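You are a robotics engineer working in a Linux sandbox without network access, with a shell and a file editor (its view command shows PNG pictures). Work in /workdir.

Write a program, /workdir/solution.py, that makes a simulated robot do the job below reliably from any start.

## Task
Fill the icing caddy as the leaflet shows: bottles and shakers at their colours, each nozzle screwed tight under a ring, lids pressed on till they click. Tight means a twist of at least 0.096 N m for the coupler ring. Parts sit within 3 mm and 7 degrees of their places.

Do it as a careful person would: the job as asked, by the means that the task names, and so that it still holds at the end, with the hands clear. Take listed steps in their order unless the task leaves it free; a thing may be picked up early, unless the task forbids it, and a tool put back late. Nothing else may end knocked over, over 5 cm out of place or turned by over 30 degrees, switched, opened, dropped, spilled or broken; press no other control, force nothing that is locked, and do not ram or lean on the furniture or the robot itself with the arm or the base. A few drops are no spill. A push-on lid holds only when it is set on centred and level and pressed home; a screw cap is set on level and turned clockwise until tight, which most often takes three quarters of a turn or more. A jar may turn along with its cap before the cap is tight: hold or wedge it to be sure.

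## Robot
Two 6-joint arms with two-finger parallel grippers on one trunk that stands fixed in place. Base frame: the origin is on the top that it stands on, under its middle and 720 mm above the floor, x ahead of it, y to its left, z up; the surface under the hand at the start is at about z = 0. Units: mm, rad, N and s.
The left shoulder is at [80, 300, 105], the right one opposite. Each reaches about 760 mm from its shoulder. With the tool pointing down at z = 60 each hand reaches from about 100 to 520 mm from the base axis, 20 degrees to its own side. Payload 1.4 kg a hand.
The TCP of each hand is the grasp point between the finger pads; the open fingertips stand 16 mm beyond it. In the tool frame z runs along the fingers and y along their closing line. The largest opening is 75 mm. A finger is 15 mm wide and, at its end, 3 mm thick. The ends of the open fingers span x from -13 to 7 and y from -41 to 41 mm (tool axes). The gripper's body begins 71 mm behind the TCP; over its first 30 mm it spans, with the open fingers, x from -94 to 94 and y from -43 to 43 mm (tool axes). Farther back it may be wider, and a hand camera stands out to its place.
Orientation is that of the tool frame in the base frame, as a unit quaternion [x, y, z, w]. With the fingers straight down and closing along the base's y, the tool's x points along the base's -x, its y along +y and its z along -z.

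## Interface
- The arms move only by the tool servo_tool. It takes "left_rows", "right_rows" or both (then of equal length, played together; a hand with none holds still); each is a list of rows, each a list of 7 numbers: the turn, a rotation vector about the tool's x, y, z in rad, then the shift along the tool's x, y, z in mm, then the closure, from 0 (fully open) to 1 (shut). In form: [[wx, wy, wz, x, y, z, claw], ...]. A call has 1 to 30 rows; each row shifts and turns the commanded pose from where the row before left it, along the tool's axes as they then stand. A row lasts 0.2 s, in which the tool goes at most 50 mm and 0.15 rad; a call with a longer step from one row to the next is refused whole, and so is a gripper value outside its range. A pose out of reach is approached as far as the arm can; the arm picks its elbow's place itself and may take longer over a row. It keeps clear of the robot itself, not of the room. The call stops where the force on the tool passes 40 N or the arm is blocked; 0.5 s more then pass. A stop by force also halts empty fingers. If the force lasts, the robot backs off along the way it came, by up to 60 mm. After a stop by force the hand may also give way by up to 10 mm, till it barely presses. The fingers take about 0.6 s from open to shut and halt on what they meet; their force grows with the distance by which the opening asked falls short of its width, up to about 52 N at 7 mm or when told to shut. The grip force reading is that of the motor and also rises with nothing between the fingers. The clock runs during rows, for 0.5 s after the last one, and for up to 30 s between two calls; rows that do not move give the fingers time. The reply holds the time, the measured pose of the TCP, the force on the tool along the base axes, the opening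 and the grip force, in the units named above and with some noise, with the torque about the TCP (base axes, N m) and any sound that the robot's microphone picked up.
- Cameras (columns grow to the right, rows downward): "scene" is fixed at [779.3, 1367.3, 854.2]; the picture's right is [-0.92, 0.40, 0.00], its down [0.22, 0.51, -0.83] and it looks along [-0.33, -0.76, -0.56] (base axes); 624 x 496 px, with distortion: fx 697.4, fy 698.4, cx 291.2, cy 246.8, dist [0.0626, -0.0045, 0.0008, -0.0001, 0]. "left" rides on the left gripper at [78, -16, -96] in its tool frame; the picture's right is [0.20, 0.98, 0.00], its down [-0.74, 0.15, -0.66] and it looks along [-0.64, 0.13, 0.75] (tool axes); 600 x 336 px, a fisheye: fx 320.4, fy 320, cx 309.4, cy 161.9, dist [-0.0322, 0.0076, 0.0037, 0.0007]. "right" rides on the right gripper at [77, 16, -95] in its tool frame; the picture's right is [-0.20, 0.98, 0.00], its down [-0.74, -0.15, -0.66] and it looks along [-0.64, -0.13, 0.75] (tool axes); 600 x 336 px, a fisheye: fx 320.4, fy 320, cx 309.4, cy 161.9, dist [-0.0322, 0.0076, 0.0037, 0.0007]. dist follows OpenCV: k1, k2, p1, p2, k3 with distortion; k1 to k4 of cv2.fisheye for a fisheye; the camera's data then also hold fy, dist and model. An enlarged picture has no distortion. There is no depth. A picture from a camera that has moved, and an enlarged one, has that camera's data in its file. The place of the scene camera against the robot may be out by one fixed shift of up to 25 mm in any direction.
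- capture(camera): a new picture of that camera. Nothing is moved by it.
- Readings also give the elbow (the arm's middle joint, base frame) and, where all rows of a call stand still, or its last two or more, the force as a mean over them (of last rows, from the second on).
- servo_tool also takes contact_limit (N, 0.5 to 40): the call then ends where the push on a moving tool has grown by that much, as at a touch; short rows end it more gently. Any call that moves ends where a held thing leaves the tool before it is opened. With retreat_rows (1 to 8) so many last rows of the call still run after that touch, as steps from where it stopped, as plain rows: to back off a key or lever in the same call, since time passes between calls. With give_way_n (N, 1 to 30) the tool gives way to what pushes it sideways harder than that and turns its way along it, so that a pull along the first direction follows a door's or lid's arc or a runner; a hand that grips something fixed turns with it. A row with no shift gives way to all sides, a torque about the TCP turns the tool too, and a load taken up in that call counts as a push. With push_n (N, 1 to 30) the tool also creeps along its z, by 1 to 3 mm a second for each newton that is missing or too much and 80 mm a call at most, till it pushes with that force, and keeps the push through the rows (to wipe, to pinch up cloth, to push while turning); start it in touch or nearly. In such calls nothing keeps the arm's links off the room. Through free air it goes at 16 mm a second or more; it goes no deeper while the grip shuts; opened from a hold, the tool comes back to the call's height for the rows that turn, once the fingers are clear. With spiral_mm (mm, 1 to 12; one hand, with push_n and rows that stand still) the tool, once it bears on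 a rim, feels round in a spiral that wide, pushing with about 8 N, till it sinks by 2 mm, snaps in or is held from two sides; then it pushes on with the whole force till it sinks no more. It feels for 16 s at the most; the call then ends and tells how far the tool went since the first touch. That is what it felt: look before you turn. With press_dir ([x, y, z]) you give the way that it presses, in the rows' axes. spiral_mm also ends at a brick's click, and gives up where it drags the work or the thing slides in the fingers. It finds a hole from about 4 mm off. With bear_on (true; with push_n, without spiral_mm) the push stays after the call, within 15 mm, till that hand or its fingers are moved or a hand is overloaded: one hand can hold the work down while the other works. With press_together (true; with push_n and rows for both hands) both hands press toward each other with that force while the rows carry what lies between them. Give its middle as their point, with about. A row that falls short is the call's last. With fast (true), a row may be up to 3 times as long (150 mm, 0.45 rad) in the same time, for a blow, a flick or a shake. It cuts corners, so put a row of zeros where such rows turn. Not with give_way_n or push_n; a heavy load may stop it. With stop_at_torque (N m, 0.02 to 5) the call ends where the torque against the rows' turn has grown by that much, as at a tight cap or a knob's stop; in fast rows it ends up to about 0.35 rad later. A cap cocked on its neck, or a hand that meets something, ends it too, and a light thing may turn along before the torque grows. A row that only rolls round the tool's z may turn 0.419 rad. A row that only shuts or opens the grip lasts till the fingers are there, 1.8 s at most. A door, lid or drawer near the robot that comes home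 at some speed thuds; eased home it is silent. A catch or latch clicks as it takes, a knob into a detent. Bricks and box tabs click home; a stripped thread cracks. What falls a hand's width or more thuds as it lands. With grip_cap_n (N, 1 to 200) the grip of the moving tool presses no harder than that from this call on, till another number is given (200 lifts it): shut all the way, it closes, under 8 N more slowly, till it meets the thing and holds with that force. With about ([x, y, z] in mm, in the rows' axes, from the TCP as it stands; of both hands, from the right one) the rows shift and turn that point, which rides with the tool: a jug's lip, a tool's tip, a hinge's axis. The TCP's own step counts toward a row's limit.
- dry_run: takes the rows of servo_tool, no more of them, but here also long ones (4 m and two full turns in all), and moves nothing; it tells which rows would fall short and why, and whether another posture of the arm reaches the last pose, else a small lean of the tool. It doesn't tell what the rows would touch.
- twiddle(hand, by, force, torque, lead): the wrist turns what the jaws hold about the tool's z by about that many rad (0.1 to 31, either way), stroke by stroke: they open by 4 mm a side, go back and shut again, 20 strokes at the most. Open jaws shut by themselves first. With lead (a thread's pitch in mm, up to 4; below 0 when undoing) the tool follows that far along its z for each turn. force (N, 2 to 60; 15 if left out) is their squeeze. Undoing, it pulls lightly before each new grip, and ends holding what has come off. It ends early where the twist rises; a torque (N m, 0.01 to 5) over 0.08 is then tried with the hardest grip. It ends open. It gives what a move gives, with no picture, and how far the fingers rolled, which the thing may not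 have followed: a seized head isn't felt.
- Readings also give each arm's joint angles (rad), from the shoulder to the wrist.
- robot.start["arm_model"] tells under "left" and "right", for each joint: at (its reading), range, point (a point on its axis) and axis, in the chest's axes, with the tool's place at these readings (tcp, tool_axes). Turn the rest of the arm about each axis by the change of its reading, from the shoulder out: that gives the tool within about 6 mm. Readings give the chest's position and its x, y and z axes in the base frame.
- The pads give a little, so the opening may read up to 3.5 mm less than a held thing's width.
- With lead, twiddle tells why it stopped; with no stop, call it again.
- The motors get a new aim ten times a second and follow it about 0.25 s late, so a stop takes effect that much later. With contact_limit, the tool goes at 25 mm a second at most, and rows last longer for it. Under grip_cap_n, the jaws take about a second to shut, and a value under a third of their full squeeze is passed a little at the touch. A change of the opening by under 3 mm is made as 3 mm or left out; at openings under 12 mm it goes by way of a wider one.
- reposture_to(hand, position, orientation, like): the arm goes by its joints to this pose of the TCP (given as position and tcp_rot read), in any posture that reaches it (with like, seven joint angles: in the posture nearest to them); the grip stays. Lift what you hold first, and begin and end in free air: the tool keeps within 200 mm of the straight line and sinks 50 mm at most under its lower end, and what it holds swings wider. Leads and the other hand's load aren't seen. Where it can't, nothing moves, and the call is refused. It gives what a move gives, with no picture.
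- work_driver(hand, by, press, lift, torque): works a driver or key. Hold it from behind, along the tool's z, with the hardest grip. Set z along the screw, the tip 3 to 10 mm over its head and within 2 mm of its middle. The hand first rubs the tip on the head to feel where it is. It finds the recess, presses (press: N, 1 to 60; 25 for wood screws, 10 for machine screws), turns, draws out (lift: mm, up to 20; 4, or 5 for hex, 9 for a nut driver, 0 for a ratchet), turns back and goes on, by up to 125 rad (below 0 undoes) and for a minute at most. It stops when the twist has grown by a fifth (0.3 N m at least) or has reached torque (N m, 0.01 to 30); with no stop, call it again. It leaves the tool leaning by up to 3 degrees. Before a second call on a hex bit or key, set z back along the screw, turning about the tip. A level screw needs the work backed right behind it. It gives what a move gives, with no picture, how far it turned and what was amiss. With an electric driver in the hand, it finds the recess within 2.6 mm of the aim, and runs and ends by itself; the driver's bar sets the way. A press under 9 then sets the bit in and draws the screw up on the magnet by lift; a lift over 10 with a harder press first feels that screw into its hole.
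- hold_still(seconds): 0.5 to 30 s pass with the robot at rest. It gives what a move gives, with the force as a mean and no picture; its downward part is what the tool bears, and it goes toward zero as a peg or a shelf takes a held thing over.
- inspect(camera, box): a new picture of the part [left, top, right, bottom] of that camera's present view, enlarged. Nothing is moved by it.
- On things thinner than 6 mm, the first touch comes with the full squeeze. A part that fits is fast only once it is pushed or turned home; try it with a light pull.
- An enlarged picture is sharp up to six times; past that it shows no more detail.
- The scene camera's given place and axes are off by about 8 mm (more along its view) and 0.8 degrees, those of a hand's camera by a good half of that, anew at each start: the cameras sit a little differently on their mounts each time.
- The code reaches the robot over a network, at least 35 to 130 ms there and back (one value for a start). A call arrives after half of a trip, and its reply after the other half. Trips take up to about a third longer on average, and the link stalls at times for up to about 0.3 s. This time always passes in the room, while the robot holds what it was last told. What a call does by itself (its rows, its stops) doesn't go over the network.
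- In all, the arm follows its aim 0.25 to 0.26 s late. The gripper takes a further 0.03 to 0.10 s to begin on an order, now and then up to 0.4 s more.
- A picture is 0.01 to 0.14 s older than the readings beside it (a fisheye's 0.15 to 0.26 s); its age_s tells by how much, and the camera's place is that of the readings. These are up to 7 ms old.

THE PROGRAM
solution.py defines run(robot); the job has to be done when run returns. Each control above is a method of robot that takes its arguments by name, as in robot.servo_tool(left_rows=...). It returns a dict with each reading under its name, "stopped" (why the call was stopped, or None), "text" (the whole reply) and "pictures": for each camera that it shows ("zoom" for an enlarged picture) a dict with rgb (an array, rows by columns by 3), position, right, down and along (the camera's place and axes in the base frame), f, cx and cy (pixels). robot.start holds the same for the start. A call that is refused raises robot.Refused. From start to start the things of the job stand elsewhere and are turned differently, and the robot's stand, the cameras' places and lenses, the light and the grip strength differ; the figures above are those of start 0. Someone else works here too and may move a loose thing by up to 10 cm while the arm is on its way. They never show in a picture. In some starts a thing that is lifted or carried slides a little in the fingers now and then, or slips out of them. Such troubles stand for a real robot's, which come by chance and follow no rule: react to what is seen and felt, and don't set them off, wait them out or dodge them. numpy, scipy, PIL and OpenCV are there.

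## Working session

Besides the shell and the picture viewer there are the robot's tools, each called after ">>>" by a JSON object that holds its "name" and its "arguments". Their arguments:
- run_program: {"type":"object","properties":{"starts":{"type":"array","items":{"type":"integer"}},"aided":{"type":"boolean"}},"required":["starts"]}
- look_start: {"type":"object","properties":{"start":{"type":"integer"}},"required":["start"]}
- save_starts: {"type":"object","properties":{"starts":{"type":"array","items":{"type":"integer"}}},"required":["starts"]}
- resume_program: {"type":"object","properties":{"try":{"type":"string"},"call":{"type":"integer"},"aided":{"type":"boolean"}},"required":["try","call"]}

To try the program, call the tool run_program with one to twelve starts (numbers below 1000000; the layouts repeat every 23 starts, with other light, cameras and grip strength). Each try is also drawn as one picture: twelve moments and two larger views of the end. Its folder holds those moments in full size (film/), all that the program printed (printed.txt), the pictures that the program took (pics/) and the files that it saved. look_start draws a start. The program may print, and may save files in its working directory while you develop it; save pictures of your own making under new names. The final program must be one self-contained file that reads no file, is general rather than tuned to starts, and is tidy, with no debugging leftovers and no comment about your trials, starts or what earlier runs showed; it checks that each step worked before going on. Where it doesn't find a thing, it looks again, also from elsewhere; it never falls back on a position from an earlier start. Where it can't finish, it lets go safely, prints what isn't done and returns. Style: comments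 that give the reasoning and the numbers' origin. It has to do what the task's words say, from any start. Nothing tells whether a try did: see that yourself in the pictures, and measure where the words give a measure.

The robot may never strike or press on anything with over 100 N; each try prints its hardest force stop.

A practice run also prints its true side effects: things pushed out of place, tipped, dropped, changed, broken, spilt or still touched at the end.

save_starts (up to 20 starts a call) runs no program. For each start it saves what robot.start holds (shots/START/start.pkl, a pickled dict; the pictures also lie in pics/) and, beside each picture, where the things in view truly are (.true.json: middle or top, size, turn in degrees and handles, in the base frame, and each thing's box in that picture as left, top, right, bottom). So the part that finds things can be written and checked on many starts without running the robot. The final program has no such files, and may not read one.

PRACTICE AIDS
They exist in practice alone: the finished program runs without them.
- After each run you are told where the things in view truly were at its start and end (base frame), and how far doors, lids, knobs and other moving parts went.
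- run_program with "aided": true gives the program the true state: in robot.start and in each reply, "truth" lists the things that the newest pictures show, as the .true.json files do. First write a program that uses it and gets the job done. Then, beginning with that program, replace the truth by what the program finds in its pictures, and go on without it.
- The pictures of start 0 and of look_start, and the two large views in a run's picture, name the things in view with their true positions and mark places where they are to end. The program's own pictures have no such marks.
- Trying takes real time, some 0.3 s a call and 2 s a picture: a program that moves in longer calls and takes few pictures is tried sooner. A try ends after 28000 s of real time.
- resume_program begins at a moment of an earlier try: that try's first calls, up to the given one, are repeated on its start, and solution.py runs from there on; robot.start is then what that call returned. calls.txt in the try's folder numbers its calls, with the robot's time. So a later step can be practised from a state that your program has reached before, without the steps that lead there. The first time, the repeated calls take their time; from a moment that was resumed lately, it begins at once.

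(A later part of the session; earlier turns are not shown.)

View /workdir/v/end0.png

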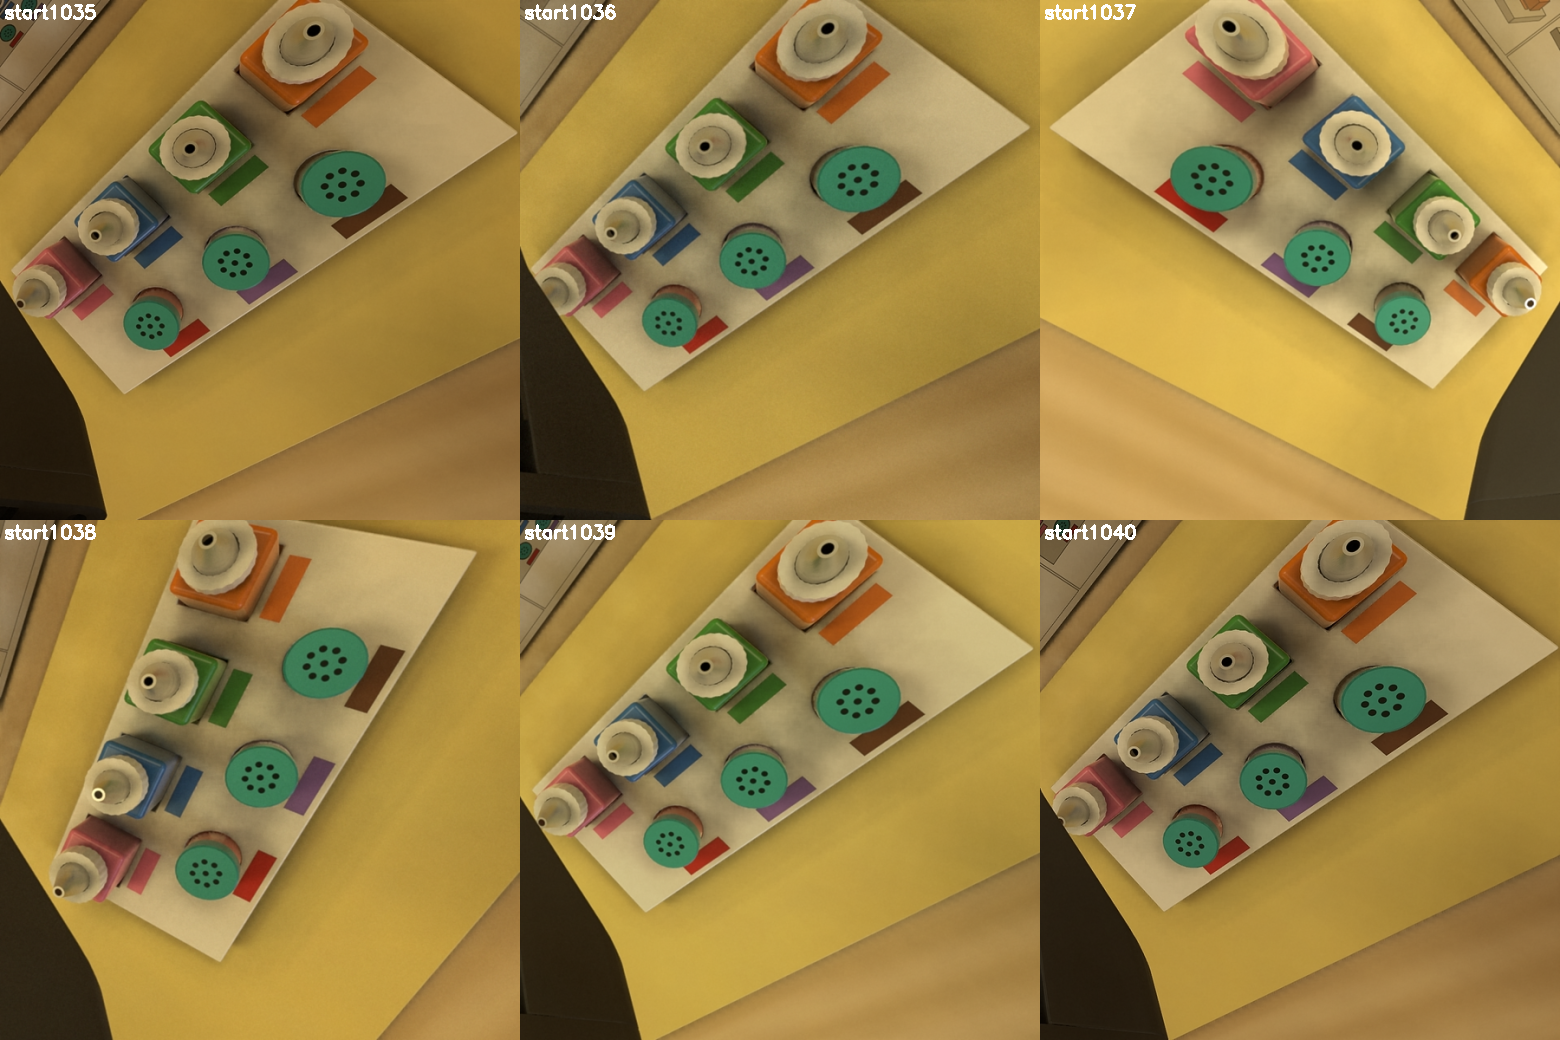

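View /workdir/v/end1.png

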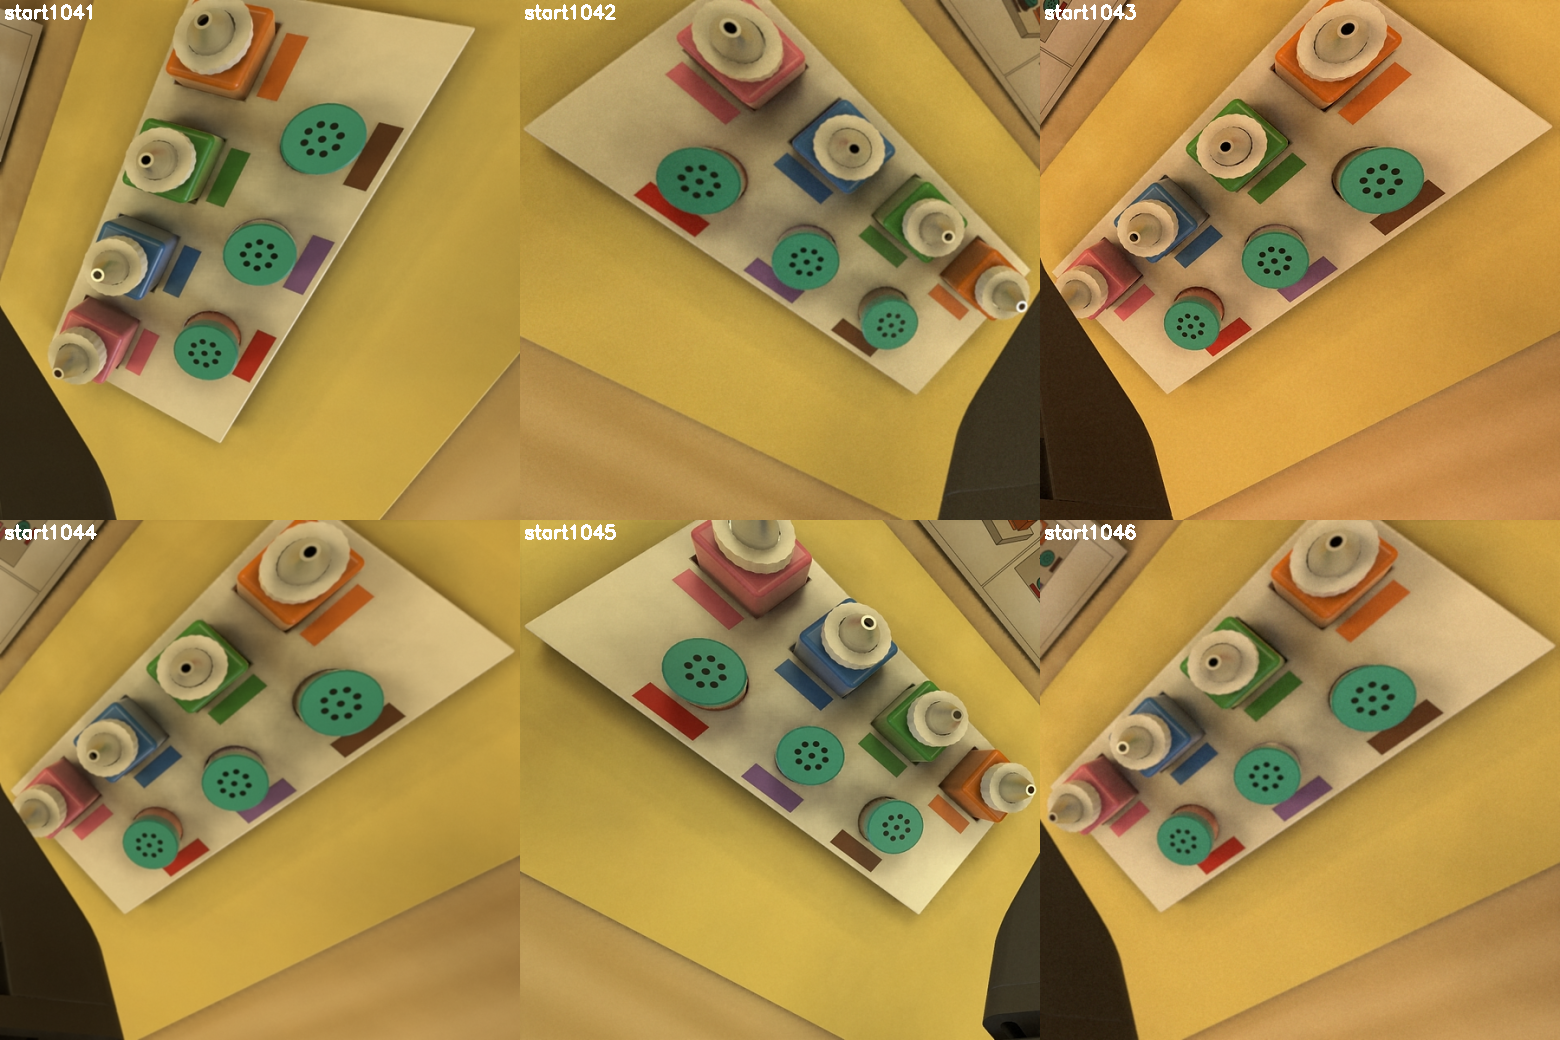

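```bash
cd /workdir && sed -n 360,422p solution.py; sed -n 700,1130p solution.py
```

```text
    [(0, 62), (12.3, 62), (12.3, 77.5), (7.9, 77.5), (7.9, 84.5), (6.35, 86), (0, 86)],
    creases=[1], marks=[(5, (0, 0, 86))]))
NOZZLE = Turned([(0, 0), (11.87, 0), (11.87, 1.7), (9.77, 1.7), (9.77, 11), (3.63, 32), (0, 32)],
                creases=[1, 2, 3, 5], marks=[(2.32, (0, 0, 32)), (8.05, (0, 0, 0))])
RING = Turned([(13, 0), (17.05, 0), (17.05, 15), (10.45, 15), (10.45, 11), (13, 11)],
              creases=[1, 2, 3])
SHAKER = Turned([(0, 0), (14.9, 0), (16, 1.1), (16, 42.7), (14.9, 43.8), (14, 43.8), (14, 49.6),
                 (11.6, 52), (0, 52)], creases=[5], marks=[(11.6, (0, 0, 52))])
LID = Turned([(0, 0), (17.25, 0), (17.25, 11.6), (15.85, 13), (0, 13)], creases=[1],
             marks=[(1.65, UP * 13 + 7.2 * (k > 0) * heading(k * np.pi / 4)) for k in range(9)])
CADDY = Caddy()
MAT = Board(780, 300, 6)
PLATE = Board(72, 200, 14)  # under an arm's column


def laid(shape, tilt, turn):
    """The pose of a shape that leans by tilt toward the bearing turn (degrees) and touches z = 0."""
    T = pose(about(2, turn * DEG) @ about(1, tilt * DEG))
    return shifted(T, -UP * apply(T, shape.skin)[:, 2].min())


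class Band:
    """A belt round a part by which it is held, from the height low up; with ends, its foot and top.

    tools holds the tool's poses in the part's frame, by pitch and by spin about the part's axis.
    At a pitch of 0 the fingers point along that axis; at a positive one the camera is uppermost.
    """

    def __init__(self, width, low, bite, pitches, spins=24, ends=False):
        self.width, self.pitches, self.ends = width, np.array(pitches) * DEG, ends
        self.opening = width + 12  # 6 mm a side is three times the arm's usual miss
        # The axis crosses the pads bite mm behind their ends, which are 12.6 mm wide.
        middle = low + np.maximum(bite * np.cos(self.pitches), 0) + 6.3 * np.abs(np.sin(self.pitches))
        R = about(1, np.pi + self.pitches)
        if ends:
            middle, R = np.full_like(middle, width / 2), about(0, self.pitches)
        tools = pose(R, middle[:, None] * UP - R @ [0.5, 0, Gripper.TIP - bite])
        self.tools = pose(about(2, np.arange(spins) * 2 * np.pi / spins)) @ tools[:, None]


class Kind:
    """A kind of part: how many there are, how one may rest, and where it is held."""

    def __init__(self, name, shape, count, paint, bands, tilts, rights, turns=(0,)):
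        self.name, self.shape, self.count, self.bands = name, shape, count, bands
        # Points that show its colour, given as a radius and heights.
        self.paint = np.vstack([circle(paint[0], UP * z, 16)[0] for z in paint[1:]])
        self.tilts = tilts  # the leans at which it rests when it does not stand, in degrees
        self.rights = rights  # let go at this lean, half of that at which it tips, it stands up
        self.standing = [laid(shape, 0, turn) for turn in turns]
        self.fallen = [[laid(shape, tilt, turn) for turn in range(0, 360, 15 if tilt < 180 else 360)]
                       for tilt in tilts]


PITCHES = [0] + [side * p for p in (7, 14, *range(21, 120, 7)) for side in (-1, 1)]
BOTTLES = Kind("bottle", BOTTLE, 4, (17, 28, 40, 52),
               [Band(40, 38, 12, PITCHES, 4), Band(24.6, 64.5, 6, range(-70, 30, 7))],
               [90], 8, range(0, 90, 15))
NOZZLES = Kind("nozzle", NOZZLE, 4, (3, 20), [Band(19.5, 3.8, 4.5, PITCHES)], [104.5], 25)
RINGS = Kind("ring", RING, 4, (14, 13), [Band(34.1, 2.5, 5, PITCHES + [140, -140])], [90, 180], 25)
# A shaker that lies far off can only be had with the tool leaning outward, however it points.
SHAKERS = Kind("shaker", SHAKER, 3, (8, 16, 24, 52),
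               [Band(32, 26, 6, PITCHES + [126, -126, 133, -133, 140, -140]),
        return np.stack([swing, shoulder, elbow, pitch - shoulder - elbow,
                         -np.arcsin(np.clip(M[..., 1, 2], -1, 1)),
                         np.arctan2(M[..., 1, 0], M[..., 1, 1])], -1)

    def fold(self, out, up):
        """The shoulder's and elbow's angles that bring the forearm's end so far from the shoulder."""
        cosine = (out ** 2 + up ** 2 - self.UPPER ** 2 - self.FORE ** 2) / (2 * self.UPPER * self.FORE)
        bend = np.arccos(np.where(np.abs(cosine) < 1, cosine, np.nan))
        offset = np.arctan2(self.FORE * np.sin(bend), self.UPPER + self.FORE * np.cos(bend))
        return np.arctan2(out, up) - offset, bend + self.CROOK

    def raised(self, q, lift, outward):
        """Postures with the wrist moved up and outward, and the hand's pitch kept."""
        swing, shoulder, elbow, pitch, yaw, roll = np.moveaxis(q, -1, 0)
        fore, pitch = shoulder + elbow - self.CROOK, shoulder + elbow + pitch
        up = self.UPPER * np.cos(shoulder) + self.FORE * np.cos(fore) + lift
        out = self.UPPER * np.sin(shoulder) + self.FORE * np.sin(fore) + outward
        farthest = np.sqrt(np.maximum((self.UPPER + self.FORE - 0.5) ** 2 - up ** 2, 0))
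        shoulder, elbow = self.fold(np.minimum(out, farthest), up)
        return np.stack(
            np.broadcast_arrays(swing, shoulder, elbow, pitch - shoulder - elbow, yaw, roll), -1)

    def leeways(self, q):
        """The angle from each joint to the nearer end of its range."""
        return np.minimum(q - self.LOW, self.HIGH - q)

    def axes(self, q):
        """Each joint's axis, and a point on it."""
        shoulder, elbow, pitch, yaw, T = self.links(q)
        across = (self.tilt @ about(2, q[..., 0]))[..., 1]
        axes = (self.tilt @ UP, across, across, across,
                np.cross(across, unit(yaw - pitch)), T[..., :3, 2])
        points = self.base, shoulder, elbow, pitch, yaw, yaw
        return [np.stack(np.broadcast_arrays(*vectors), -2) for vectors in (axes, points)]

    def motion(self, q):
        """The tool's step for a turn of each joint, as columns."""
        axes, points = self.axes(q)
        shifts = np.cross(axes, self.tool(q)[..., None, :3, 3] - points)
        return np.swapaxes(np.concatenate([axes, shifts], -1), -1, -2)

    def nudges(self, q):
        """The joints' turns for a mm's shift of the tool along each axis, as columns. They are
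        damped least squares in metres, so they stay finite with the arm stretched out."""
        J = self.motion(q) * np.repeat([1, 1e-3], 3)[:, None]
        back = np.swapaxes(J, -1, -2)
        return np.linalg.solve(back @ J + 1e-4 * np.eye(6), back[..., 3:]) * 1e-3

    def load(self, q):
        """Gravity's torque (N m) on each joint, from a rough guess at the links' masses."""
        axes, points = self.axes(q)
        masses = ((1, 1.5, points[1:3].mean(0)), (2, 1.0, points[2:4].mean(0)), (3, 0.9, points[4]),
                  (5, 0.5, apply(self.tool(q), [-40, 0, -95])))
        return sum((np.arange(6) <= last) * (np.cross(at - points, -9.81e-3 * kg * UP) * axes).sum(1)
                   for last, kg, at in masses)


class Arm:
    """Moves an arm so that its motors come to the angles asked.

    The motors stand off the angles that are read and commanded by a nudge, which moves the tool
    by one fixed shift (up to 25 mm) in every posture. The world's filter finds that shift.

    Friction holds a joint until the command leads it by a lag of 7 to 25 mrad, which is 4 to
    8 mm at the tool. So the command is led by that lag, the way that the joint is to move. What
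    is amiss with the lag, and an offset that is alike both ways, are learnt from where moves end.
    """

    OPEN = 75.0
    STRIDE, TURN = 48.0, 0.145  # just under the most that a row may shift and turn
    BACKLASH = np.array([0.3, 0.3, 0.3, 0.5, 0.5, 1.2]) * DEG  # travel that takes up the play
    STIFFNESS = np.array([80, 80, 80, 10, 10, 10])  # N m per rad, from the force readings
    # From commands and readings: the bare lag, and the lag and offset for each N m of load.
    LAG, LOAD_LAG, LOAD_OFFSET = np.array([[7.4, 6.5, 17.6, 13.8, 16.2, 13.4], [0, 2.1, 0, 5.8, 0, 0],
                                           [0, -0.6, -0.5, -4.5, 0, 0]]) * 1e-3

    def __init__(self, robot, side):
        self.robot, self.side, self.chain = robot, side, Chain(side)
        self.closure, self.play, self.on_move = 0.0, np.zeros(6), None
        self.lag, self.offset, self.shift, self.clicks = self.LAG, np.zeros(6), np.zeros(3), 0
        self.reading = self.chain.joints(tool_pose(robot.start, side))
        self.read(robot.start)
        self.command, self.adrift = self.tool, False

    @property
    def q(self):
        """The motors' angles."""
        return self.reading + self.chain.nudges(self.reading) @ self.shift

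    def reading_at(self, q):
        """What is read with the motors at these angles."""
        chain, reading = self.chain, q
        for _ in range(7):
            reading = q - chain.nudges(np.clip(reading, chain.LOW, chain.HIGH)) @ self.shift
        return reading

    def command_for(self, q):
        """The tool pose to ask for that brings the motors to these angles, or as near as may be."""
        return self.chain.tool(
            np.clip(self.reading_at(q), self.chain.LOW + 0.004, self.chain.HIGH - 0.004))

    def read(self, reply, passed=()):
        """Take in a reply; passed holds joint angles that the arm went through on its way."""
        self.reply = reply
        self.clicks += any(sound in str(reply.get("heard")) for sound in ("snap", "click"))
        self.opening = reply[self.side + "_opening"]
        self.tool = tool_pose(reply, self.side)
        before, play = self.q, self.play
        self.reading = self.chain.joints(self.tool)
        steps = np.diff([before, *passed, self.q], axis=0)
        for step in steps:
            self.play = np.clip(self.play + 2 * step / self.BACKLASH, -1, 1)
        if self.on_move:
            self.on_move(np.abs(steps).sum(), np.abs(self.play - play))

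    def row(self, step, closure):
        """A step of the command, in the tool's own axes."""
        back = self.command[:3, :3].T
        return np.r_[back @ step[:3], back @ step[3:], closure].tolist()

    def clear_of_itself(self, q, opening):
        """Whether the robot lets the arm take this posture so near its own body."""
        row = self.row(step_between(self.command, self.command_for(q)), 1 - opening / self.OPEN)
        return "no clear posture" not in self.robot.dry_run(**{self.side + "_rows": [row]})["text"]

    def send(self, commands, passed=(), **options):
        """Command these joint angles row by row. False if the robot stopped short."""
        rows = []
        if self.adrift:
            self.take_over()
        for T in self.command_for(np.array(commands)):
            step = step_between(self.command, T)
            count = int(max(norm(step[3:]) / self.STRIDE, norm(step[:3]) / self.TURN)) + 1
            for _ in range(count):
                rows.append(self.row(step / count, self.closure))
                self.command = stepped(self.command, step / count)
        for i in range(0, len(rows), 30):
            reply = self.robot.servo_tool(**{self.side + "_rows": rows[i:i + 30]}, **options)
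            if reply["stopped"]:
                break
        self.read(reply, () if reply["stopped"] else passed)
        self.adrift |= bool(reply["stopped"])
        return not reply["stopped"]

    def take_over(self):
        """Rows count from the robot's last command. Once the robot has moved by itself that is
        not known, so it is set anew, to where the tool stands."""
        self.command = self.tool
        with contextlib.suppress(self.robot.Refused):
            self.read(self.robot.reposture_to(
                hand=self.side, position=self.tool[:3, 3].tolist(),
                orientation=Rotation.from_matrix(self.tool[:3, :3]).as_quat().tolist(),
                like=self.reply[self.side + "_joint angles"]))
            self.adrift = False

    def timed(self, path, pace):
        """Joint angles a row apart along a path, easing in and out; pace is a share of full speed."""
        path = np.concatenate([np.linspace(a, b, 6, endpoint=False) for a, b in zip(path, path[1:])]
                              + [path[-1:]])
        T = self.chain.tool(path)
        turns = Rotation.from_matrix(T[1:, :3, :3] @ T[:-1, :3, :3].transpose(0, 2, 1)).magnitude()
        turns = np.maximum(turns, np.abs(np.diff(path, axis=0)).max(1))  # a joint goes no faster
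        rows = np.maximum(norm(np.diff(T[:, :3, 3], axis=0)) / self.STRIDE, turns / self.TURN)
        rows = np.r_[0, np.cumsum(rows + 1e-9)] / (0.92 * pace)
        k = np.arange(int(rows[-1]) + 3)
        speed = np.minimum(np.minimum((k + 1) / 2, (k[::-1] + 0.5) / 3), 1)
        at = np.cumsum(speed) / speed.sum() * rows[-1]
        return np.stack([np.interp(at, rows, joint) for joint in path.T], 1)

    def follow(self, *legs, learn=True, **options):
        """Go along legs, each a path of joint angles and a pace, with a halt after each."""
        here, rows = self.q, []
        for path, pace in legs:
            rows.append(self.timed(np.vstack([here, path]), pace))
            here = rows[-1][-1]
        ways = []
        for start, leg in zip([self.q] + [leg[-1] for leg in rows], rows):
            # A joint that has next to no way to go is left in the middle of its friction.
            ways.append(np.sign(np.diff(np.vstack([start, leg]), axis=0))
                        * (np.ptp(np.vstack([start, leg]), axis=0) > 1e-3))
        rows, ways, load = np.vstack(rows), np.vstack(ways), self.chain.load(here)
        commands = (rows + self.offset + self.LOAD_OFFSET * load
                    + (self.lag + self.LOAD_LAG * np.abs(load)) * ways)
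        # The soft arm sways on for about a second, and for two with its elbow nearly straight.
        rest = [commands[-1]] * (8 if here[2] < 0.9 else 3)
        arrived = self.send(np.vstack([commands, *rest]), rows[:-1], **options)
        miss = step_between(self.chain.tool(self.q), self.chain.tool(here))
        if arrived and learn and (norm(miss[3:]) > 25 or norm(miss[:3]) > 0.12):  # twice friction's lag
            arrived, self.adrift = False, True
        if arrived and learn:
            short = np.clip(here - self.q, -0.02, 0.02) * np.abs(ways[-1])
            self.offset += 0.4 * short
            self.lag = np.clip(self.lag + 0.15 * short * ways[-1], self.LAG - 0.007, self.LAG + 0.01)
        return arrived

    def push(self, force):
        """Command each joint as far past where it stands as it takes to exert this force (N)."""
        q = self.q
        turn = self.chain.motion(q)[3:].T @ force / 1000 / self.STIFFNESS
        return self.send([q + self.offset + self.LOAD_OFFSET * self.chain.load(q) + turn] * 3)

    def grip(self, closure, **options):
        self.closure = closure
        row = {self.side + "_rows": [[0.0] * 6 + [float(closure)]]}
        self.read(self.robot.servo_tool(**row, **options))


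# ---------------------------------------------------------------------------------------------
# What is where: one Kalman filter for the arm's errors, the camera's mount and all the things
# ---------------------------------------------------------------------------------------------
class Thing:
    """Something with a pose in its parent's frame (the base frame if it has none)."""

    def __init__(self, shape, index):
        self.shape, self.index = shape, index
        self.parent, self.local = None, np.eye(4)
        self.kind = None
        self.unlike = []  # for each time that its colour was seen, how far that lay from each label's


class World:
    """The tool truly lies some degrees off its reading. That is put down to the joints: each has
    an offset, bends under its load, has play, and a slack that changes as the arm moves on.
    The first 24 states are these, the next the whole arm's tilt and the shift by which its motors
    are nudged; then come six for the camera and for each thing, as a step of its pose."""

    JOINTS, SLACK, TILT, SHIFT = slice(24), slice(18, 24), slice(24, 26), slice(26, 29)
    USUAL = np.array([0, 0.44, 1.34, 1.37, 0, 0])  # a posture with the tool down, straight ahead
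    # Expected values and spreads in degrees (per N m for the bending), from views of the caddy.
    EXPECTED = np.r_[[0] * 6, [0, 0.05, 0.15, 0.8, 1.5, 0], [0.17, 0.04, 0, 0.24, 0.22, 0.37],
                     [0] * 6, 0, -0.8] * DEG
    SPREADS = np.r_[[0.5, 1.5, 1.5, 2.5, 2.5, 2.5], [0, 0.1, 0.15, 0.6, 0.8, 0],
                    [0.06, 0.05, 0.05, 0.1, 0.1, 0.15], [0.12, 0.14, 0.16, 0.22, 0.2, 0.25],
                    0.3, 0.9] * DEG

    def __init__(self, arm, start):
        self.arm, self.chain, self.things = arm, Chain(arm.side), []
        # The shift undoes, but for some millimetres, what the rest does to the TCP straight ahead.
        mix = np.vstack([np.eye(len(self.EXPECTED)), -self.effects(self.USUAL, np.zeros(6))[3:]])
        self.errors, self.P = mix @ self.EXPECTED, mix * self.SPREADS ** 2 @ mix.T
        self.P[self.SHIFT, self.SHIFT] += 3 ** 2 * np.eye(3)
        arm.on_move = self.moved
        self.hand = Thing(Gripper(arm.opening), None)
        model = start["arm_model"][arm.side]
        U, _, Vt = np.linalg.svd(np.transpose(model["tool_axes"]))
        tool = pose(U @ Vt, model["tcp"] + UP * self.chain.base)
        self.given_mount = inverse(tool) @ camera_pose(start["pictures"][arm.side])
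        # The task's figures for how a hand's camera sits on its mount.
        self.camera = self.add(None, self.given_mount, spread(0.35, 0.35, 4.5, 4.5), self.hand)
        self.things.clear()
        self.caddy = self.mat = self.held = None
        self.lost = None  # where a part was last known that has gone missing
        self.correct(np.zeros(len(self.P)))

    def add(self, shape, local, covariance, parent=None):
        taken = [t.index.start for t in self.things]
        start = next(i for i in itertools.count(self.SHIFT.stop + 6 * bool(shape), 6) if i not in taken)
        self.P = np.pad(self.P, (0, max(start + 6 - len(self.P), 0)))
        thing = Thing(shape, slice(start, start + 6))
        self.things.append(thing)
        self.put(thing, local, covariance, parent)
        return thing

    def put(self, thing, local, covariance, parent=None):
        """Forget what was known of a thing's pose, and give it this one."""
        thing.parent, thing.local = parent, local
        self.P[thing.index] = self.P[:, thing.index] = 0
        self.P[thing.index, thing.index] = covariance

    def lose(self, thing):
        """Strike a part off, with all that sits on it, and note where to seek it."""
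        for child in [t for t in self.things if t.parent is thing]:
            self.lose(child)
        self.lost = self.middle(thing) * [1, 1, 0]
        self.things.remove(thing)
        if thing is self.held:
            self.held = None

    def loosen(self, thing, covariance):
        self.P[thing.index, thing.index] += covariance

    def all(self, kind):
        return [t for t in self.things if t.kind is kind]

    def loose(self, kind=None):
        return [t for t in self.things if t.kind and not t.parent and kind in (None, t.kind)]

    def resting(self, kind, T, across):
        """A pose set down on what lies under it, with its spread. On the mat's edge it may lean."""
        under = apply(inverse(self.mat.local) @ T, kind.shape.skin)
        outside = box_distance(under[:, :2], MAT.half[:2])[under[:, 2] < under[:, 2].min() + 7]
        edge = outside.min() < across and outside.max() > -across
        floor = MAT.height * (0.5 if edge else outside.min() < 0)
        tilt = 9 if edge else 0.3 if lean(T) < 0.7 else 1
        return (shifted(T, UP * (floor - under[:, 2].min())),
                spread(tilt, 10, across, 2 if edge else 0.3))

    def moved(self, travel, play_taken_up):
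        """The slack is a new one after about half a radian of travel, or where play changes sides."""
        keep = np.exp(-travel / 0.5 - 0.1 * play_taken_up)
        self.errors[self.SLACK] *= keep
        self.P[self.SLACK] *= keep[:, None]
        self.P[:, self.SLACK] *= keep
        self.slacken(1 - keep ** 2)

    def slacken(self, share):
        """Doubt the slack by this share of its usual variance more."""
        self.P[self.SLACK, self.SLACK] += np.diag(share * self.SPREADS[self.SLACK] ** 2)

    def error_terms(self, q, play):
        return np.hstack([np.eye(6), np.diag(self.chain.load(q)), -np.diag(play), np.eye(6)])

    def true_joints(self, q, play=None):
        play = self.arm.play if play is None else play
        return q + self.error_terms(q, play) @ self.errors[self.JOINTS]

    def motor_joints(self, true, play=None):
        """The motors' angles at which the joints truly have these."""
        return 2 * true - self.true_joints(true, play)

    def leeways(self, true):
        """How far each joint could still turn; negative where there is no such posture. Commands
        end with the range, and the joints' stops lie 0.04 beyond it. The nudge grows fast as the
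        elbow straightens, and is only well known while it is under half of the elbow's bend."""
        leeways = np.nan_to_num(self.chain.leeways(true) + 0.04, nan=-1.0)
        near = leeways.min(-1) > -0.5
        q = true[near] - self.true_joints(self.USUAL, np.zeros(6)) + self.USUAL
        reading = self.arm.reading_at(q)
        left = self.chain.leeways(reading)
        left[:, 2] = np.minimum(left[:, 2],
                                (reading[:, 2] - Chain.CROOK) / 2 - np.abs(q - reading)[:, 2])
        leeways[near] = np.minimum(leeways[near], left)
        return leeways

    def leeway(self, true):
        return self.leeways(true).min(-1)

    def pose(self, thing):
        if thing is self.hand:
            return self.chain.tool(self.true_joints(self.arm.q))
        return self.pose(thing.parent) @ thing.local if thing.parent else thing.local

    def middle(self, thing):
        return apply(self.pose(thing), UP * thing.shape.height / 2)

    def effects(self, q, play):
        """The tool's step for each of the joints' errors, and for the tilt."""
        axes = np.eye(3)[:2]
        tilting = np.c_[axes, np.cross(axes, self.chain.tool(q)[:3, 3] - self.chain.base)].T
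        return np.hstack([self.chain.motion(q) @ self.error_terms(q, play), tilting])

    def sensitivity(self, thing):
        """The step of a thing's pose in the base frame for a change of each state."""
        J = np.zeros((6, len(self.P)))
        if thing is self.hand:
            arm, true = self.arm, self.true_joints(self.arm.q)
            J[:, :self.TILT.stop] = self.effects(true, arm.play)
            J[:, self.SHIFT] = self.chain.motion(true) @ arm.chain.nudges(arm.reading)
            return J
        R = np.eye(3)
        if thing.parent:
            R, J = self.pose(thing.parent)[:3, :3], self.sensitivity(thing.parent)
            J[3:] += np.cross(J[:3].T, R @ thing.local[:3, 3]).T
        J[:, thing.index] += np.kron(np.eye(2), R)
        return J

    def relative(self, thing, to):
        """A thing's pose in another's frame, and how it depends on the states."""
        A, B, JA, JB = self.pose(to), self.pose(thing), self.sensitivity(to), self.sensitivity(thing)
        JA[3:] += np.cross(JA[:3].T, B[:3, 3] - A[:3, 3]).T
        return inverse(A) @ B, np.kron(np.eye(2), A[:3, :3].T) @ (JB - JA)

    def correct(self, change):
        self.errors += change[:len(self.errors)]
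        self.chain.tilt = rotation([*self.errors[self.TILT], 0])
        self.arm.shift = self.errors[self.SHIFT]
        for thing in self.things + [self.camera]:
            thing.local = stepped(thing.local, change[thing.index])

    def update(self, thing, to, guess, information, pull):
        """Take in a measurement of a relative pose, given in information form about a guess."""
        done = np.zeros(len(self.P))
        for _ in range(2):
            T, J = self.relative(thing, to)
            gain = self.P @ J.T @ np.linalg.inv(np.eye(6) + information @ J @ self.P @ J.T)
            change = gain @ (pull - information @ (step_between(guess, T) - J @ done))
            self.correct(change - done)
            done = change
        self.P -= gain @ information @ J @ self.P
        self.P = (self.P + self.P.T) / 2

    def cover(self, but):
        """A test of which points in the camera's frame lie behind things other than these."""
        camera = self.pose(self.camera)
        self.hand.shape.opening = self.arm.opening
        others = [(t.shape, inverse(camera) @ self.pose(t))
                  for t in self.things + [self.hand] if t not in but]

        def hidden(points):
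            length, rays, covered = norm(points), unit(points), np.zeros(len(points), bool)
            for shape, T in others:
                middle, size = apply(T, UP * shape.height / 2), shape.size
                along = rays @ middle
                near = (middle @ middle - along ** 2 < (size + 2) ** 2) & (along - size < length - 2)
                if near.any():
                    end = np.minimum(along + size, length - 2)[near, None]
                    at = end - (end - along[near, None] + size) * np.linspace(0, 1, 26) ** 1.5
                    gap = shape.distance(apply(inverse(T), rays[near, None] * at[..., None]))
                    # A margin for the other's own edge, but none where the two things touch.
                    margin = np.minimum(0.2 * (length[near, None] - at) - 0.8, 1.5)
                    covered[near] |= (gap < margin).any(1)
            return covered
        return hidden

    def fit(self, view, thing, tries=3):
        guess, J = self.relative(thing, self.camera)
        return Fit(view, thing.shape, guess, J @ self.P @ J.T + self.noise(thing, guess),
                   self.cover([thing]), tries)

    @staticmethod
    def noise(thing, T):
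        """What no fit gets below: a shape's size is known to some 0.1 mm, and so its distance."""
        size = thing.shape.radius
        middle = apply(T, UP * thing.shape.height / 2)
        floor = spread(0.06 + 6 / size, 0.06 + 6 / size, 0.15, norm(middle) * (0.001 + 0.08 / size))
        if thing.shape is MAT:  # its edges are soft, and only a part of them is in any one view
            floor = spread(1, 0.5, 3, 8)
        return in_axes(floor, turn_onto(UP, unit(middle)))

    def accept(self, thing, fit):
        soften = np.linalg.inv(np.eye(6) + fit.information @ self.noise(thing, fit.guess))
```

```bash
cd /workdir && sed -n 1130,1520p solution.py
```

```text
        soften = np.linalg.inv(np.eye(6) + fit.information @ self.noise(thing, fit.guess))
        self.update(thing, self.camera, fit.guess, soften @ fit.information, soften @ fit.pull)


# ---------------------------------------------------------------------------------------------
# Keeping clear: distances from the arm to all else, and routes. Joint angles are true ones here.
# ---------------------------------------------------------------------------------------------
class Room:
    LIFTS = np.array([0, 12, 25, 40, 57, 76, 98, 122, 150, 180, 215])
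    SIDES = np.array([-120, -90, -60, -30, 0, 30, 60])
    ALONG = np.arange(-600, 601, 5)  # places along the mat's back edge

    def __init__(self, world, start):
        self.world, self.chain = world, world.chain
        self.unknown = 180.0  # below this height something may stand unseen
        self.paper = np.zeros(len(self.ALONG))  # votes for and against the leaflet at each place
        side = "right" if world.arm.side == "left" else "left"
        idle, base = Chain(side), self.chain.base
        *joints, tool = idle.links(idle.joints(tool_pose(start, side)))
        joints += [tool[:3, 3]]
        # Rods as their ends and radius: the mast with its foot, this arm's column, the idle arm.
        self.rods = [(UP * -40, UP * 25, 47), (UP * 25, UP * 70, 38),
                     (UP * 70, np.array([-165, 0, 600]), 22),
                     (base - UP * 105, base, 36), (base - UP * 10, base, 52)]
        self.rods += [(a, b, 100) for a, b in zip(joints, joints[1:])]

    def free(self, points, but=()):
        """The distance from points to the nearest part or the caddy."""
        world = self.world
        return np.min([t.shape.distance(apply(inverse(world.pose(t)), points)) for t in world.things
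                       if t not in but and t is not world.mat], 0)

    def behind(self, points):
        """The distance from points to the leaflet on its stand, or to the counter beyond it.

        The leaflet is 420 wide and 270 high, and leans back by 28 degrees from 20 mm behind the
        mat. It is taken to fill every stretch that suits the votes, and all till it has been seen.
        """
        x, y, z = np.moveaxis(apply(inverse(self.world.mat.local), points), -1, 0)
        merit = np.convolve(np.sign(self.paper), np.ones(85), "same")
        middles = self.ALONG[(merit > merit.max() - 2.5) | (merit.max() < 20)]
        front = (MAT.half[1] + 12 - y) * np.cos(25 * DEG) + z * np.sin(25 * DEG)
        aside = np.maximum(middles[0] - x, x - middles[-1]) - 215
        return np.maximum(np.clip(aside, front, front + 180), z - 290)

    def gaps(self, q, balls, but=()):
        """For each posture, the least gap to the table or mat, and to everything else.

        The balls ride with the tool. The farther one is from the TCP, the less sure its place.
        """
        world = self.world
        shoulder, elbow, pitch, yaw, T = self.chain.links(q)
        motor = np.cross(unit(yaw - pitch), about(2, q[:, 0])[..., 1])  # the yaw motor stands out
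        links = [(elbow + pitch) / 2, (elbow + 3 * pitch) / 4, pitch, yaw, yaw + 62 * motor]
        hand = apply(T, balls[:, :3])
        points = np.concatenate([hand, np.stack(links, 1)], 1)
        radii = np.r_[balls[:, 3] + 0.04 * np.maximum(norm(balls[:, :3]) - 40, 0), 40, 40, 55, 45, 42]
        below, beside = points[..., 2] - self.unknown, np.full(points.shape[:2], 200.0)
        if world.mat:
            on_mat = apply(inverse(world.mat.local), points)
            # The mat is taken as 8 mm larger all round, as its edges are not known any better.
            below = np.minimum(below, box_distance(on_mat - UP * MAT.half, MAT.half + [8, 8, 0]))
            beside = self.behind(points)
        solids = [(t.shape, world.pose(t)) for t in world.things
                  if t not in but and t is not world.mat and t is not world.held]
        for shape, at in solids + [(PLATE, pose(p=self.chain.base * [1, 1, 0]))]:
            near = norm(points - apply(at, UP * shape.height / 2)) < shape.size + radii + 40
            beside[near] = np.minimum(beside[near], shape.distance(apply(inverse(at), points[near])))
        for a, b, radius in self.rods:
            near = segment_distance(T[:, :3, 3], a, b) < radius + 300
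            beside[near] = np.minimum(beside[near], segment_distance(points[near], a, b) - radius)
        own = segment_distance(hand, shoulder[:, None], elbow[:, None]) - 30 - balls[:, 3]
        return (below - radii).min(1), np.minimum((beside - radii).min(1), own.min(1))

    def cramp(self, q):
        """How far the hand is inside the space that the robot keeps free round the arm's column,
        the upper arm and the trunk. These three distances match dry_run to about 15 mm."""
        shoulder, elbow, *_, T = self.chain.links(q)
        foot = self.chain.base * [1, 1, 0]
        back, lens, body = np.moveaxis(apply(T, [[-44, 0, -40], [80, 0, -130], [0, 0, -70]]), -2, 0)
        return np.max([135 - segment_distance(back, foot, self.chain.base),
                       60 - segment_distance(lens, shoulder, elbow),
                       126 - segment_distance(body, 0 * foot, foot)], 0)

    def route(self, start, goal, balls, headroom):
        """A path between two postures and its least gap. It is the straight one, with the wrist
        lifted and moved in or out where that keeps it clear and some headroom over the table."""
        probes = apply(self.chain.tool(np.linspace(start, goal, 9)), [[0, 0, 30], [90, 0, -100]])
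        count = int(norm(np.diff(probes, axis=0)).sum(0).max() / 24) + 3
        straight = np.linspace(start, goal, count)[:, None, None]
        grid = self.chain.raised(straight, self.LIFTS[:, None], self.SIDES)
        # Where the wrist cannot bend down that far, the hand leans outward.
        grid[..., 3] -= np.clip(0.04 - self.world.leeways(grid)[..., 3], 0,
                                np.maximum(grid[..., 3] - straight[..., 3], 0))
        able = self.world.leeway(grid) > min(self.world.leeway(straight).min() - 0.01, 0.02)
        below, beside = np.full((2,) + able.shape, -50.0)
        below[able], beside[able] = self.gaps(grid[able], balls)
        gap = np.minimum(below, beside)
        cost = (1 + self.LIFTS[:, None] / 100 + np.abs(self.SIDES) / 100
                + np.maximum(headroom - below, 0) / 10 + np.exp(np.minimum(22 - gap, 50) / 3))
        cost[able] += np.exp(np.minimum(self.cramp(grid[able]) + 10, 40) / 6)
        first, last = ((i, 0, list(self.SIDES).index(0)) for i in (0, count - 1))
        total = np.full(cost.shape, np.inf)
        for _ in range(count + 2 * len(self.LIFTS) + len(self.SIDES)):
            total = cost + minimum_filter(total, 3)
            total[last] = 0
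        cells = [first]
        while cells[-1] != last:
            corner = np.maximum(np.array(cells[-1]) - 1, 0)
            around = total[tuple(slice(a, b + 2) for a, b in zip(corner, cells[-1]))]
            cells.append(tuple(corner + np.unravel_index(around.argmin(), around.shape)))
        cells = tuple(np.transpose(cells))
        path = gaussian_filter1d(grid[cells], 0.8, axis=0, mode="nearest")
        return np.vstack([path[1:-1], goal]), gap[cells][1:].min()


class Trouble(Exception):
    """A step did not work out; the text tells how."""


class Pilot:
    """Brings the hand to true poses, by clear ways."""

    def __init__(self, world, room):
        self.world, self.room, self.arm, self.chain = world, room, world.arm, world.chain

    def balls(self, opening, load=None, sparse=1):
        """The hand's balls, and those of a load given as a shape and its pose in the hand."""
        balls = Gripper(opening).balls(self.world.camera.local[:3, 3])
        if load:
            skin = apply(load[1], load[0].skin[::3])
            balls = np.vstack([balls, np.c_[skin, np.zeros(len(skin))]])
        return balls[(balls[:, 3] > 0) | (np.arange(len(balls)) % sparse == 0)]

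    def here(self):
        return self.world.true_joints(self.arm.q)

    def reach(self, T):
        """The posture for a tool pose. The wrist cannot bend down far enough when it is high or
        far out; then the tool leans outward about the fingertips, as little as will do."""
        tips = apply(T, UP * Gripper.TIP)
        swing = about(2, bearing(tips - self.chain.base))
        R = swing @ about(1, -np.arange(0, 30, 0.25) * DEG) @ swing.T @ T[:3, :3]
        postures = self.chain.joints(pose(R, tips - R[..., 2] * Gripper.TIP))
        able = self.world.leeway(postures) > 0.025
        if not able.any():
            raise Trouble("a pose is out of reach")
        return postures[able.argmax()]

    def allowed(self, T, opening, margin):
        """Whether the robot lets the tool come to a pose, or one so much nearer the arm's column.
        It is asked only where that is cramped."""
        try:
            q = self.reach(shifted(T, margin * unit((self.chain.base - T[:3, 3]) * [1, 1, 0])))
        except Trouble:
            return False
        return self.room.cramp(q) < -45 or self.arm.clear_of_itself(self.world.motor_joints(q), opening)

    def move(self, *legs, **options):
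        """Follow legs as the arm does, and notice if the load has been lost."""
        arrived = self.arm.follow(*legs, **options)
        held = self.world.held
        if held and (self.arm.opening < 10 or "left the tool" in str(self.arm.reply["stopped"])):
            self.world.lose(held)
            raise Trouble(f"a {held.kind.name} slipped out of the fingers")
        return arrived

    def along(self, tools, pace, **options):
        """Take the tool through these poses, allowing for each joint's play where it turns about."""
        play, last, path = self.arm.play, self.here(), []
        for q in map(self.reach, tools):
            play, last = np.clip(play + 2 * (q - last) / Arm.BACKLASH, -1, 1), q
            path.append(self.world.motor_joints(q, play))
        return self.move((path, pace), **options)

    def straight(self, goal, pace, **options):
        start = self.world.pose(self.world.hand)
        step = step_between(start, goal)
        shares = np.linspace(0, 1, int(norm(step[3:]) / 12) + 2)[1:]
        return self.along([stepped(start, share * step) for share in shares], pace, **options)

    def rise(self, height, pace=0.3):
        return self.straight(shifted(self.world.pose(self.world.hand), UP * height), pace)

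    def settle(self, goal, rise):
        """Come down on a pose with care. Each joint first draws back by more than its play, so
        that it comes in as it did the last time, and as it will go on."""
        q, above = self.reach(goal), self.reach(shifted(goal, UP * rise))
        way = np.where(np.abs(q - above) > 2e-4 * rise, np.sign(q - above), 1)
        above -= way * np.maximum(Arm.BACKLASH + 0.003 - np.abs(q - above), 0)
        return self.move(([self.world.motor_joints(above, way)], 0.3),
                         ([self.world.motor_joints(q, way)], 0.1))

    def travel(self, goal, opening=None):
        """Go to a posture, and set the opening there. A load is carried low, so that a slip is
        only a short fall."""
        held = self.world.held
        balls = self.balls(max(self.arm.opening, opening or 0), held and (held.shape, held.local), 3)
        path, gap = self.room.route(self.here(), goal, balls, 20 if held else 110)
        if gap < -3:
            raise Trouble("there is no clear way")
        if not self.move(([self.world.motor_joints(q) for q in path], 0.6 if held else 0.9)):
            raise Trouble("the arm met something on its way")
        if opening is not None and abs(opening - self.arm.opening) > 2:
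            self.arm.grip(1 - opening / Arm.OPEN)

    def lookout(self, point, distance, turn=0.0):
        """Go to where the camera sees a point from about this distance, as steeply as may be,
        in the middle of a half of its view; the shut gripper stands between the halves. With
        turn, a view along that bearing is liked better."""
        world = self.world
        zenith, azimuth, spin, far, aside = (a.ravel() for a in np.meshgrid(
            np.arange(8, 60, 12) * DEG, np.arange(16) * np.pi / 8, np.arange(16) * np.pi / 8,
            distance * np.array([0.55, 0.75, 1, 1.3]), [-0.48, 0.48]))
        R = about(2, azimuth) @ about(1, np.pi - zenith) @ about(2, spin)
        camera = pose(R @ about(1, aside) @ about(0, -0.1), point - R[..., 2] * far[:, None])
        tools = camera @ inverse(world.camera.local)
        q = self.chain.joints(tools)
        cost = ((zenith / 0.5) ** 2 + 3 * np.abs(np.log(far / distance)) + 0.3 * norm(q - self.here())
                + 3 * np.maximum(1.1 - q[:, 2], 0))  # a stretched arm sways, and is less well known
        if turn:
            cost -= 2 * np.sin(zenith) * np.cos(azimuth - turn)
        able = (world.leeway(q) > 0.07) & (tools[:, 2, 3] > self.room.unknown + 50)
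        q = q[able][np.argsort(cost[able])[:200]]
        clear = np.minimum(*self.room.gaps(q, self.balls(0, sparse=3))) > 25
        for goal in q[clear & (self.room.cramp(q) < -15)][::8][:3]:
            with contextlib.suppress(Trouble):
                self.travel(goal, 0)
                return True
        return False


# ---------------------------------------------------------------------------------------------
# Looking with the hand's camera
# ---------------------------------------------------------------------------------------------
def scan(view, camera, shape, rests, slack, tiles, size):
    """Poses on the table at which a shape's outline lies best on edges, as (merit, pose).

    Within a tile of the picture the outline hardly changes, so it is only slid about there.
    """
    slides = np.array(list(itertools.product(range(-size // 2, size // 2, slack), repeat=2)))
    to_camera, middle, found = inverse(camera), UP * shape.height / 2, []

    def placed(rest, pixel):
        centre = apply(rest, middle)
        return shifted(rest, view.meets(camera, pixel, centre[2] + MAT.height) - centre)

    for centre, rest in itertools.product(tiles, rests):
        _, pixels, normals = view.outline(shape, to_camera @ placed(rest, centre))
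        every = 1 + len(pixels) // 80
        pixels, normals = pixels[::every], normals[::every]
        merit = all_round(view.support(pixels + slides[:, None], normals, slack), view.way(normals))
        found.append((merit.max(), rest, centre + slides[merit.argmax()]))
    found.sort(key=lambda f: -f[0])
    return [(merit, placed(rest, pixel)) for merit, rest, pixel in found[:8]]


class Eyes:
    """Takes pictures, finds things in them, and tells the world what they show."""

    SEEN = 0.4  # true fits score 0.5 to 0.9 from near; clutter and shadows stay under 0.35
    FAINT, SURE = 0.3, 0.55  # from afar, a score between these may be either

    def __init__(self, robot, pilot):
        self.robot, self.pilot, self.world, self.room = robot, pilot, pilot.world, pilot.room
        self.side = pilot.arm.side
        self.lens = View(robot.start["pictures"][self.side])
        self.labels = self.white = None
        self.random = np.random.default_rng(0)

    def picture(self, points, margin):
        """An enlarged picture of these points of the base frame, with a margin in rad. It shows a
        square of the plane z = 1 in the camera's frame, which is kept inside the lens's field."""
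        world, lens = self.world, self.lens
        field = np.tan(np.minimum(lens.centre, lens.size - lens.centre) / lens.f)
        points = apply(inverse(world.pose(world.camera)), points)
        flat = np.clip(points[:, :2] / np.maximum(points[:, 2:], 1), -field, field)
        half = np.clip(np.ptp(flat, axis=0).max() / 2 + margin, 0.12, field.min())
        middle = np.clip((flat.max(0) + flat.min(0)) / 2, half - field, field - half)
        corners = [[*(middle + offset), 1] for offset in itertools.product((-half, half), repeat=2)]
        box = np.sort(lens.pixel(np.array(corners)), 0)[1:3].ravel().round().astype(int).tolist()
        picture = self.robot.inspect(camera=self.side, box=box)["pictures"]["zoom"]
        # The camera's place in a picture's data is a finer reading of the arm than the tool's.
        world.arm.reading = world.arm.chain.joints(camera_pose(picture) @ inverse(world.given_mount))
        return picture

    def refit(self, view, thing, least=0.15, enough=None):
        """Fit a thing where it is thought to be. True if it is seen, False if it is not there,
        None if less than the least share of it is in view. For a part that is expected there, and
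        has the right colour, a faint fit is enough."""
        world, before = self.world, self.world.P.copy()
        enough = enough or (self.FAINT if thing.kind else self.SEEN)
        for _ in range(2):
            fit = world.fit(view, thing)
            if fit.shown >= least and fit.score >= enough and not self.mistaken(view, thing, fit):
                self.accept(view, thing, fit)
                return True
            if fit.shown < least or thing in (world.mat, world.held):
                break
            # Try once more, as if the arm and the thing were farther off than they are thought to be.
            world.slacken(4)
            if not thing.parent:
                world.loosen(thing, spread(0, 1, 4, 1))
        world.P = before
        return None if fit.shown < least else False

    def mistaken(self, view, thing, fit):
        """Whether a loose part's fit is only fair and the colour wrong, as on the mat's edge."""
        if fit.score > self.SURE or thing not in self.world.loose():
            return False
        tints = self.tints(view, fit.pose, thing.kind.paint, [thing])
        return tints is not None and not self.plausible(thing.kind, tints)

    def accept(self, view, thing, fit):
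        """Take in a fit, and what it shows of a part's colour."""
        self.world.accept(thing, fit)
        if thing.kind in (BOTTLES, SHAKERS):
            tints = self.tints(view, fit.pose, thing.kind.paint, [thing])
            if tints is not None:
                thing.unlike.append(self.unlike(tints))

    def close_view(self, things, also):
        """A view of the parts among these things, and of some points besides."""
        points = [apply(self.world.pose(t), t.shape.skin) for t in things if t.kind]
        picture = self.picture(np.vstack([*points, *also]), 0.06)
        # At over 5 pixels to the mm, edges are too blurred and the ring's knurls show.
        return View(picture, 5 * norm(np.vstack(points) - picture["position"]).mean() / picture["f"])

    def look(self, *things, also=(), view=None):
        """Fit these things in one picture, and tell of each whether it is seen."""
        view = view or self.close_view(things, also)
        return [self.refit(view, thing, 0.15 if thing.kind else 0.05) for thing in things]

    def look_at_fingers(self):
        """Learn how the camera sits on the hand."""
        hand = self.world.hand
        hand.shape.opening = self.world.arm.opening
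        picture = self.picture(apply(self.world.pose(hand), hand.shape.outline(UP)[0]), 0.03)
        return self.refit(View(picture), hand)

    def tints(self, view, T, points, but):
        """The colours, bar their brightness, at points of a thing with the pose T in the camera's
        frame. None if too few of the points show."""
        points = apply(T, points)
        free = view.holds(view.pixel(points)) & ~self.world.cover(but)(points)
        return unit(view.sample(view.rgb, view.pixel(points[free]))) if free.mean() > 0.4 else None

    def unlike(self, tints):
        """How far a part's colour lies from each label's. Red mixed with a white neck, with glare
        or with the mat that shows through looks brown, so the best quarter of the points counts."""
        return np.quantile(norm(tints[:, None] - self.labels), 0.25, 0)

    def find_caddy(self, points):
        """Seek the caddy round each of these points in turn, and read its labels."""
        world = self.world
        for point in points:
            if self.pilot.lookout(point, 430) and self.spot_caddy(self.picture([point], 0.6)):
                if self.labels is not None:
                    return
                point = world.caddy.local[:3, 3]
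                for turn in (0, 2, 4):
                    if self.pilot.lookout(point, 380, turn) and self.read_labels():
                        return
        raise Trouble("the caddy is not to be seen")

    def spot_caddy(self, picture):
        """Seek the caddy at any turn. Till it is found, the camera may be 5 degrees off."""
        world, view = self.world, View(picture, 0.45)
        camera = world.pose(world.camera)
        rests = [pose(about(2, a * DEG)) for a in range(0, 360, 6)]
        tiles = itertools.product(*(range(34, n, 68) for n in view.size))
        doubt = in_axes(spread(3, 2, 5, 12), camera[:3, :3].T)
        cover = world.cover([t for t in world.things if t.parent or not t.kind])
        fits = [Fit(view, CADDY, inverse(camera) @ T, doubt, cover, 2)
                for _, T in scan(view, camera, CADDY, rests, 4, tiles, 68)]
        fit = Fit(View(picture), CADDY, max(fits, key=lambda f: f.merit).pose, doubt / 10, cover)
        if fit.score < 0.55 or fit.shown < 0.6:
            return False
        T = camera @ fit.pose
        level = pose(about(2, bearing(T[:3, 0])), [*T[:2, 3], MAT.height]), spread(0.05, 10, 40, 0.3)
        world.caddy = world.caddy or world.add(CADDY, *level)
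        world.put(world.caddy, *level)
        world.accept(world.caddy, fit)
        if not world.mat:  # it lies square under the caddy, with more of it to the left
            world.mat = world.add(MAT, world.caddy.local @ pose(p=[-103, -14, -MAT.height]),
                                  spread(0.02, 1, 10, 0.1))
        return True

    def read_labels(self):
        """The seven labels' colours, and the caddy's own white beside them."""
        caddy = self.world.caddy
```

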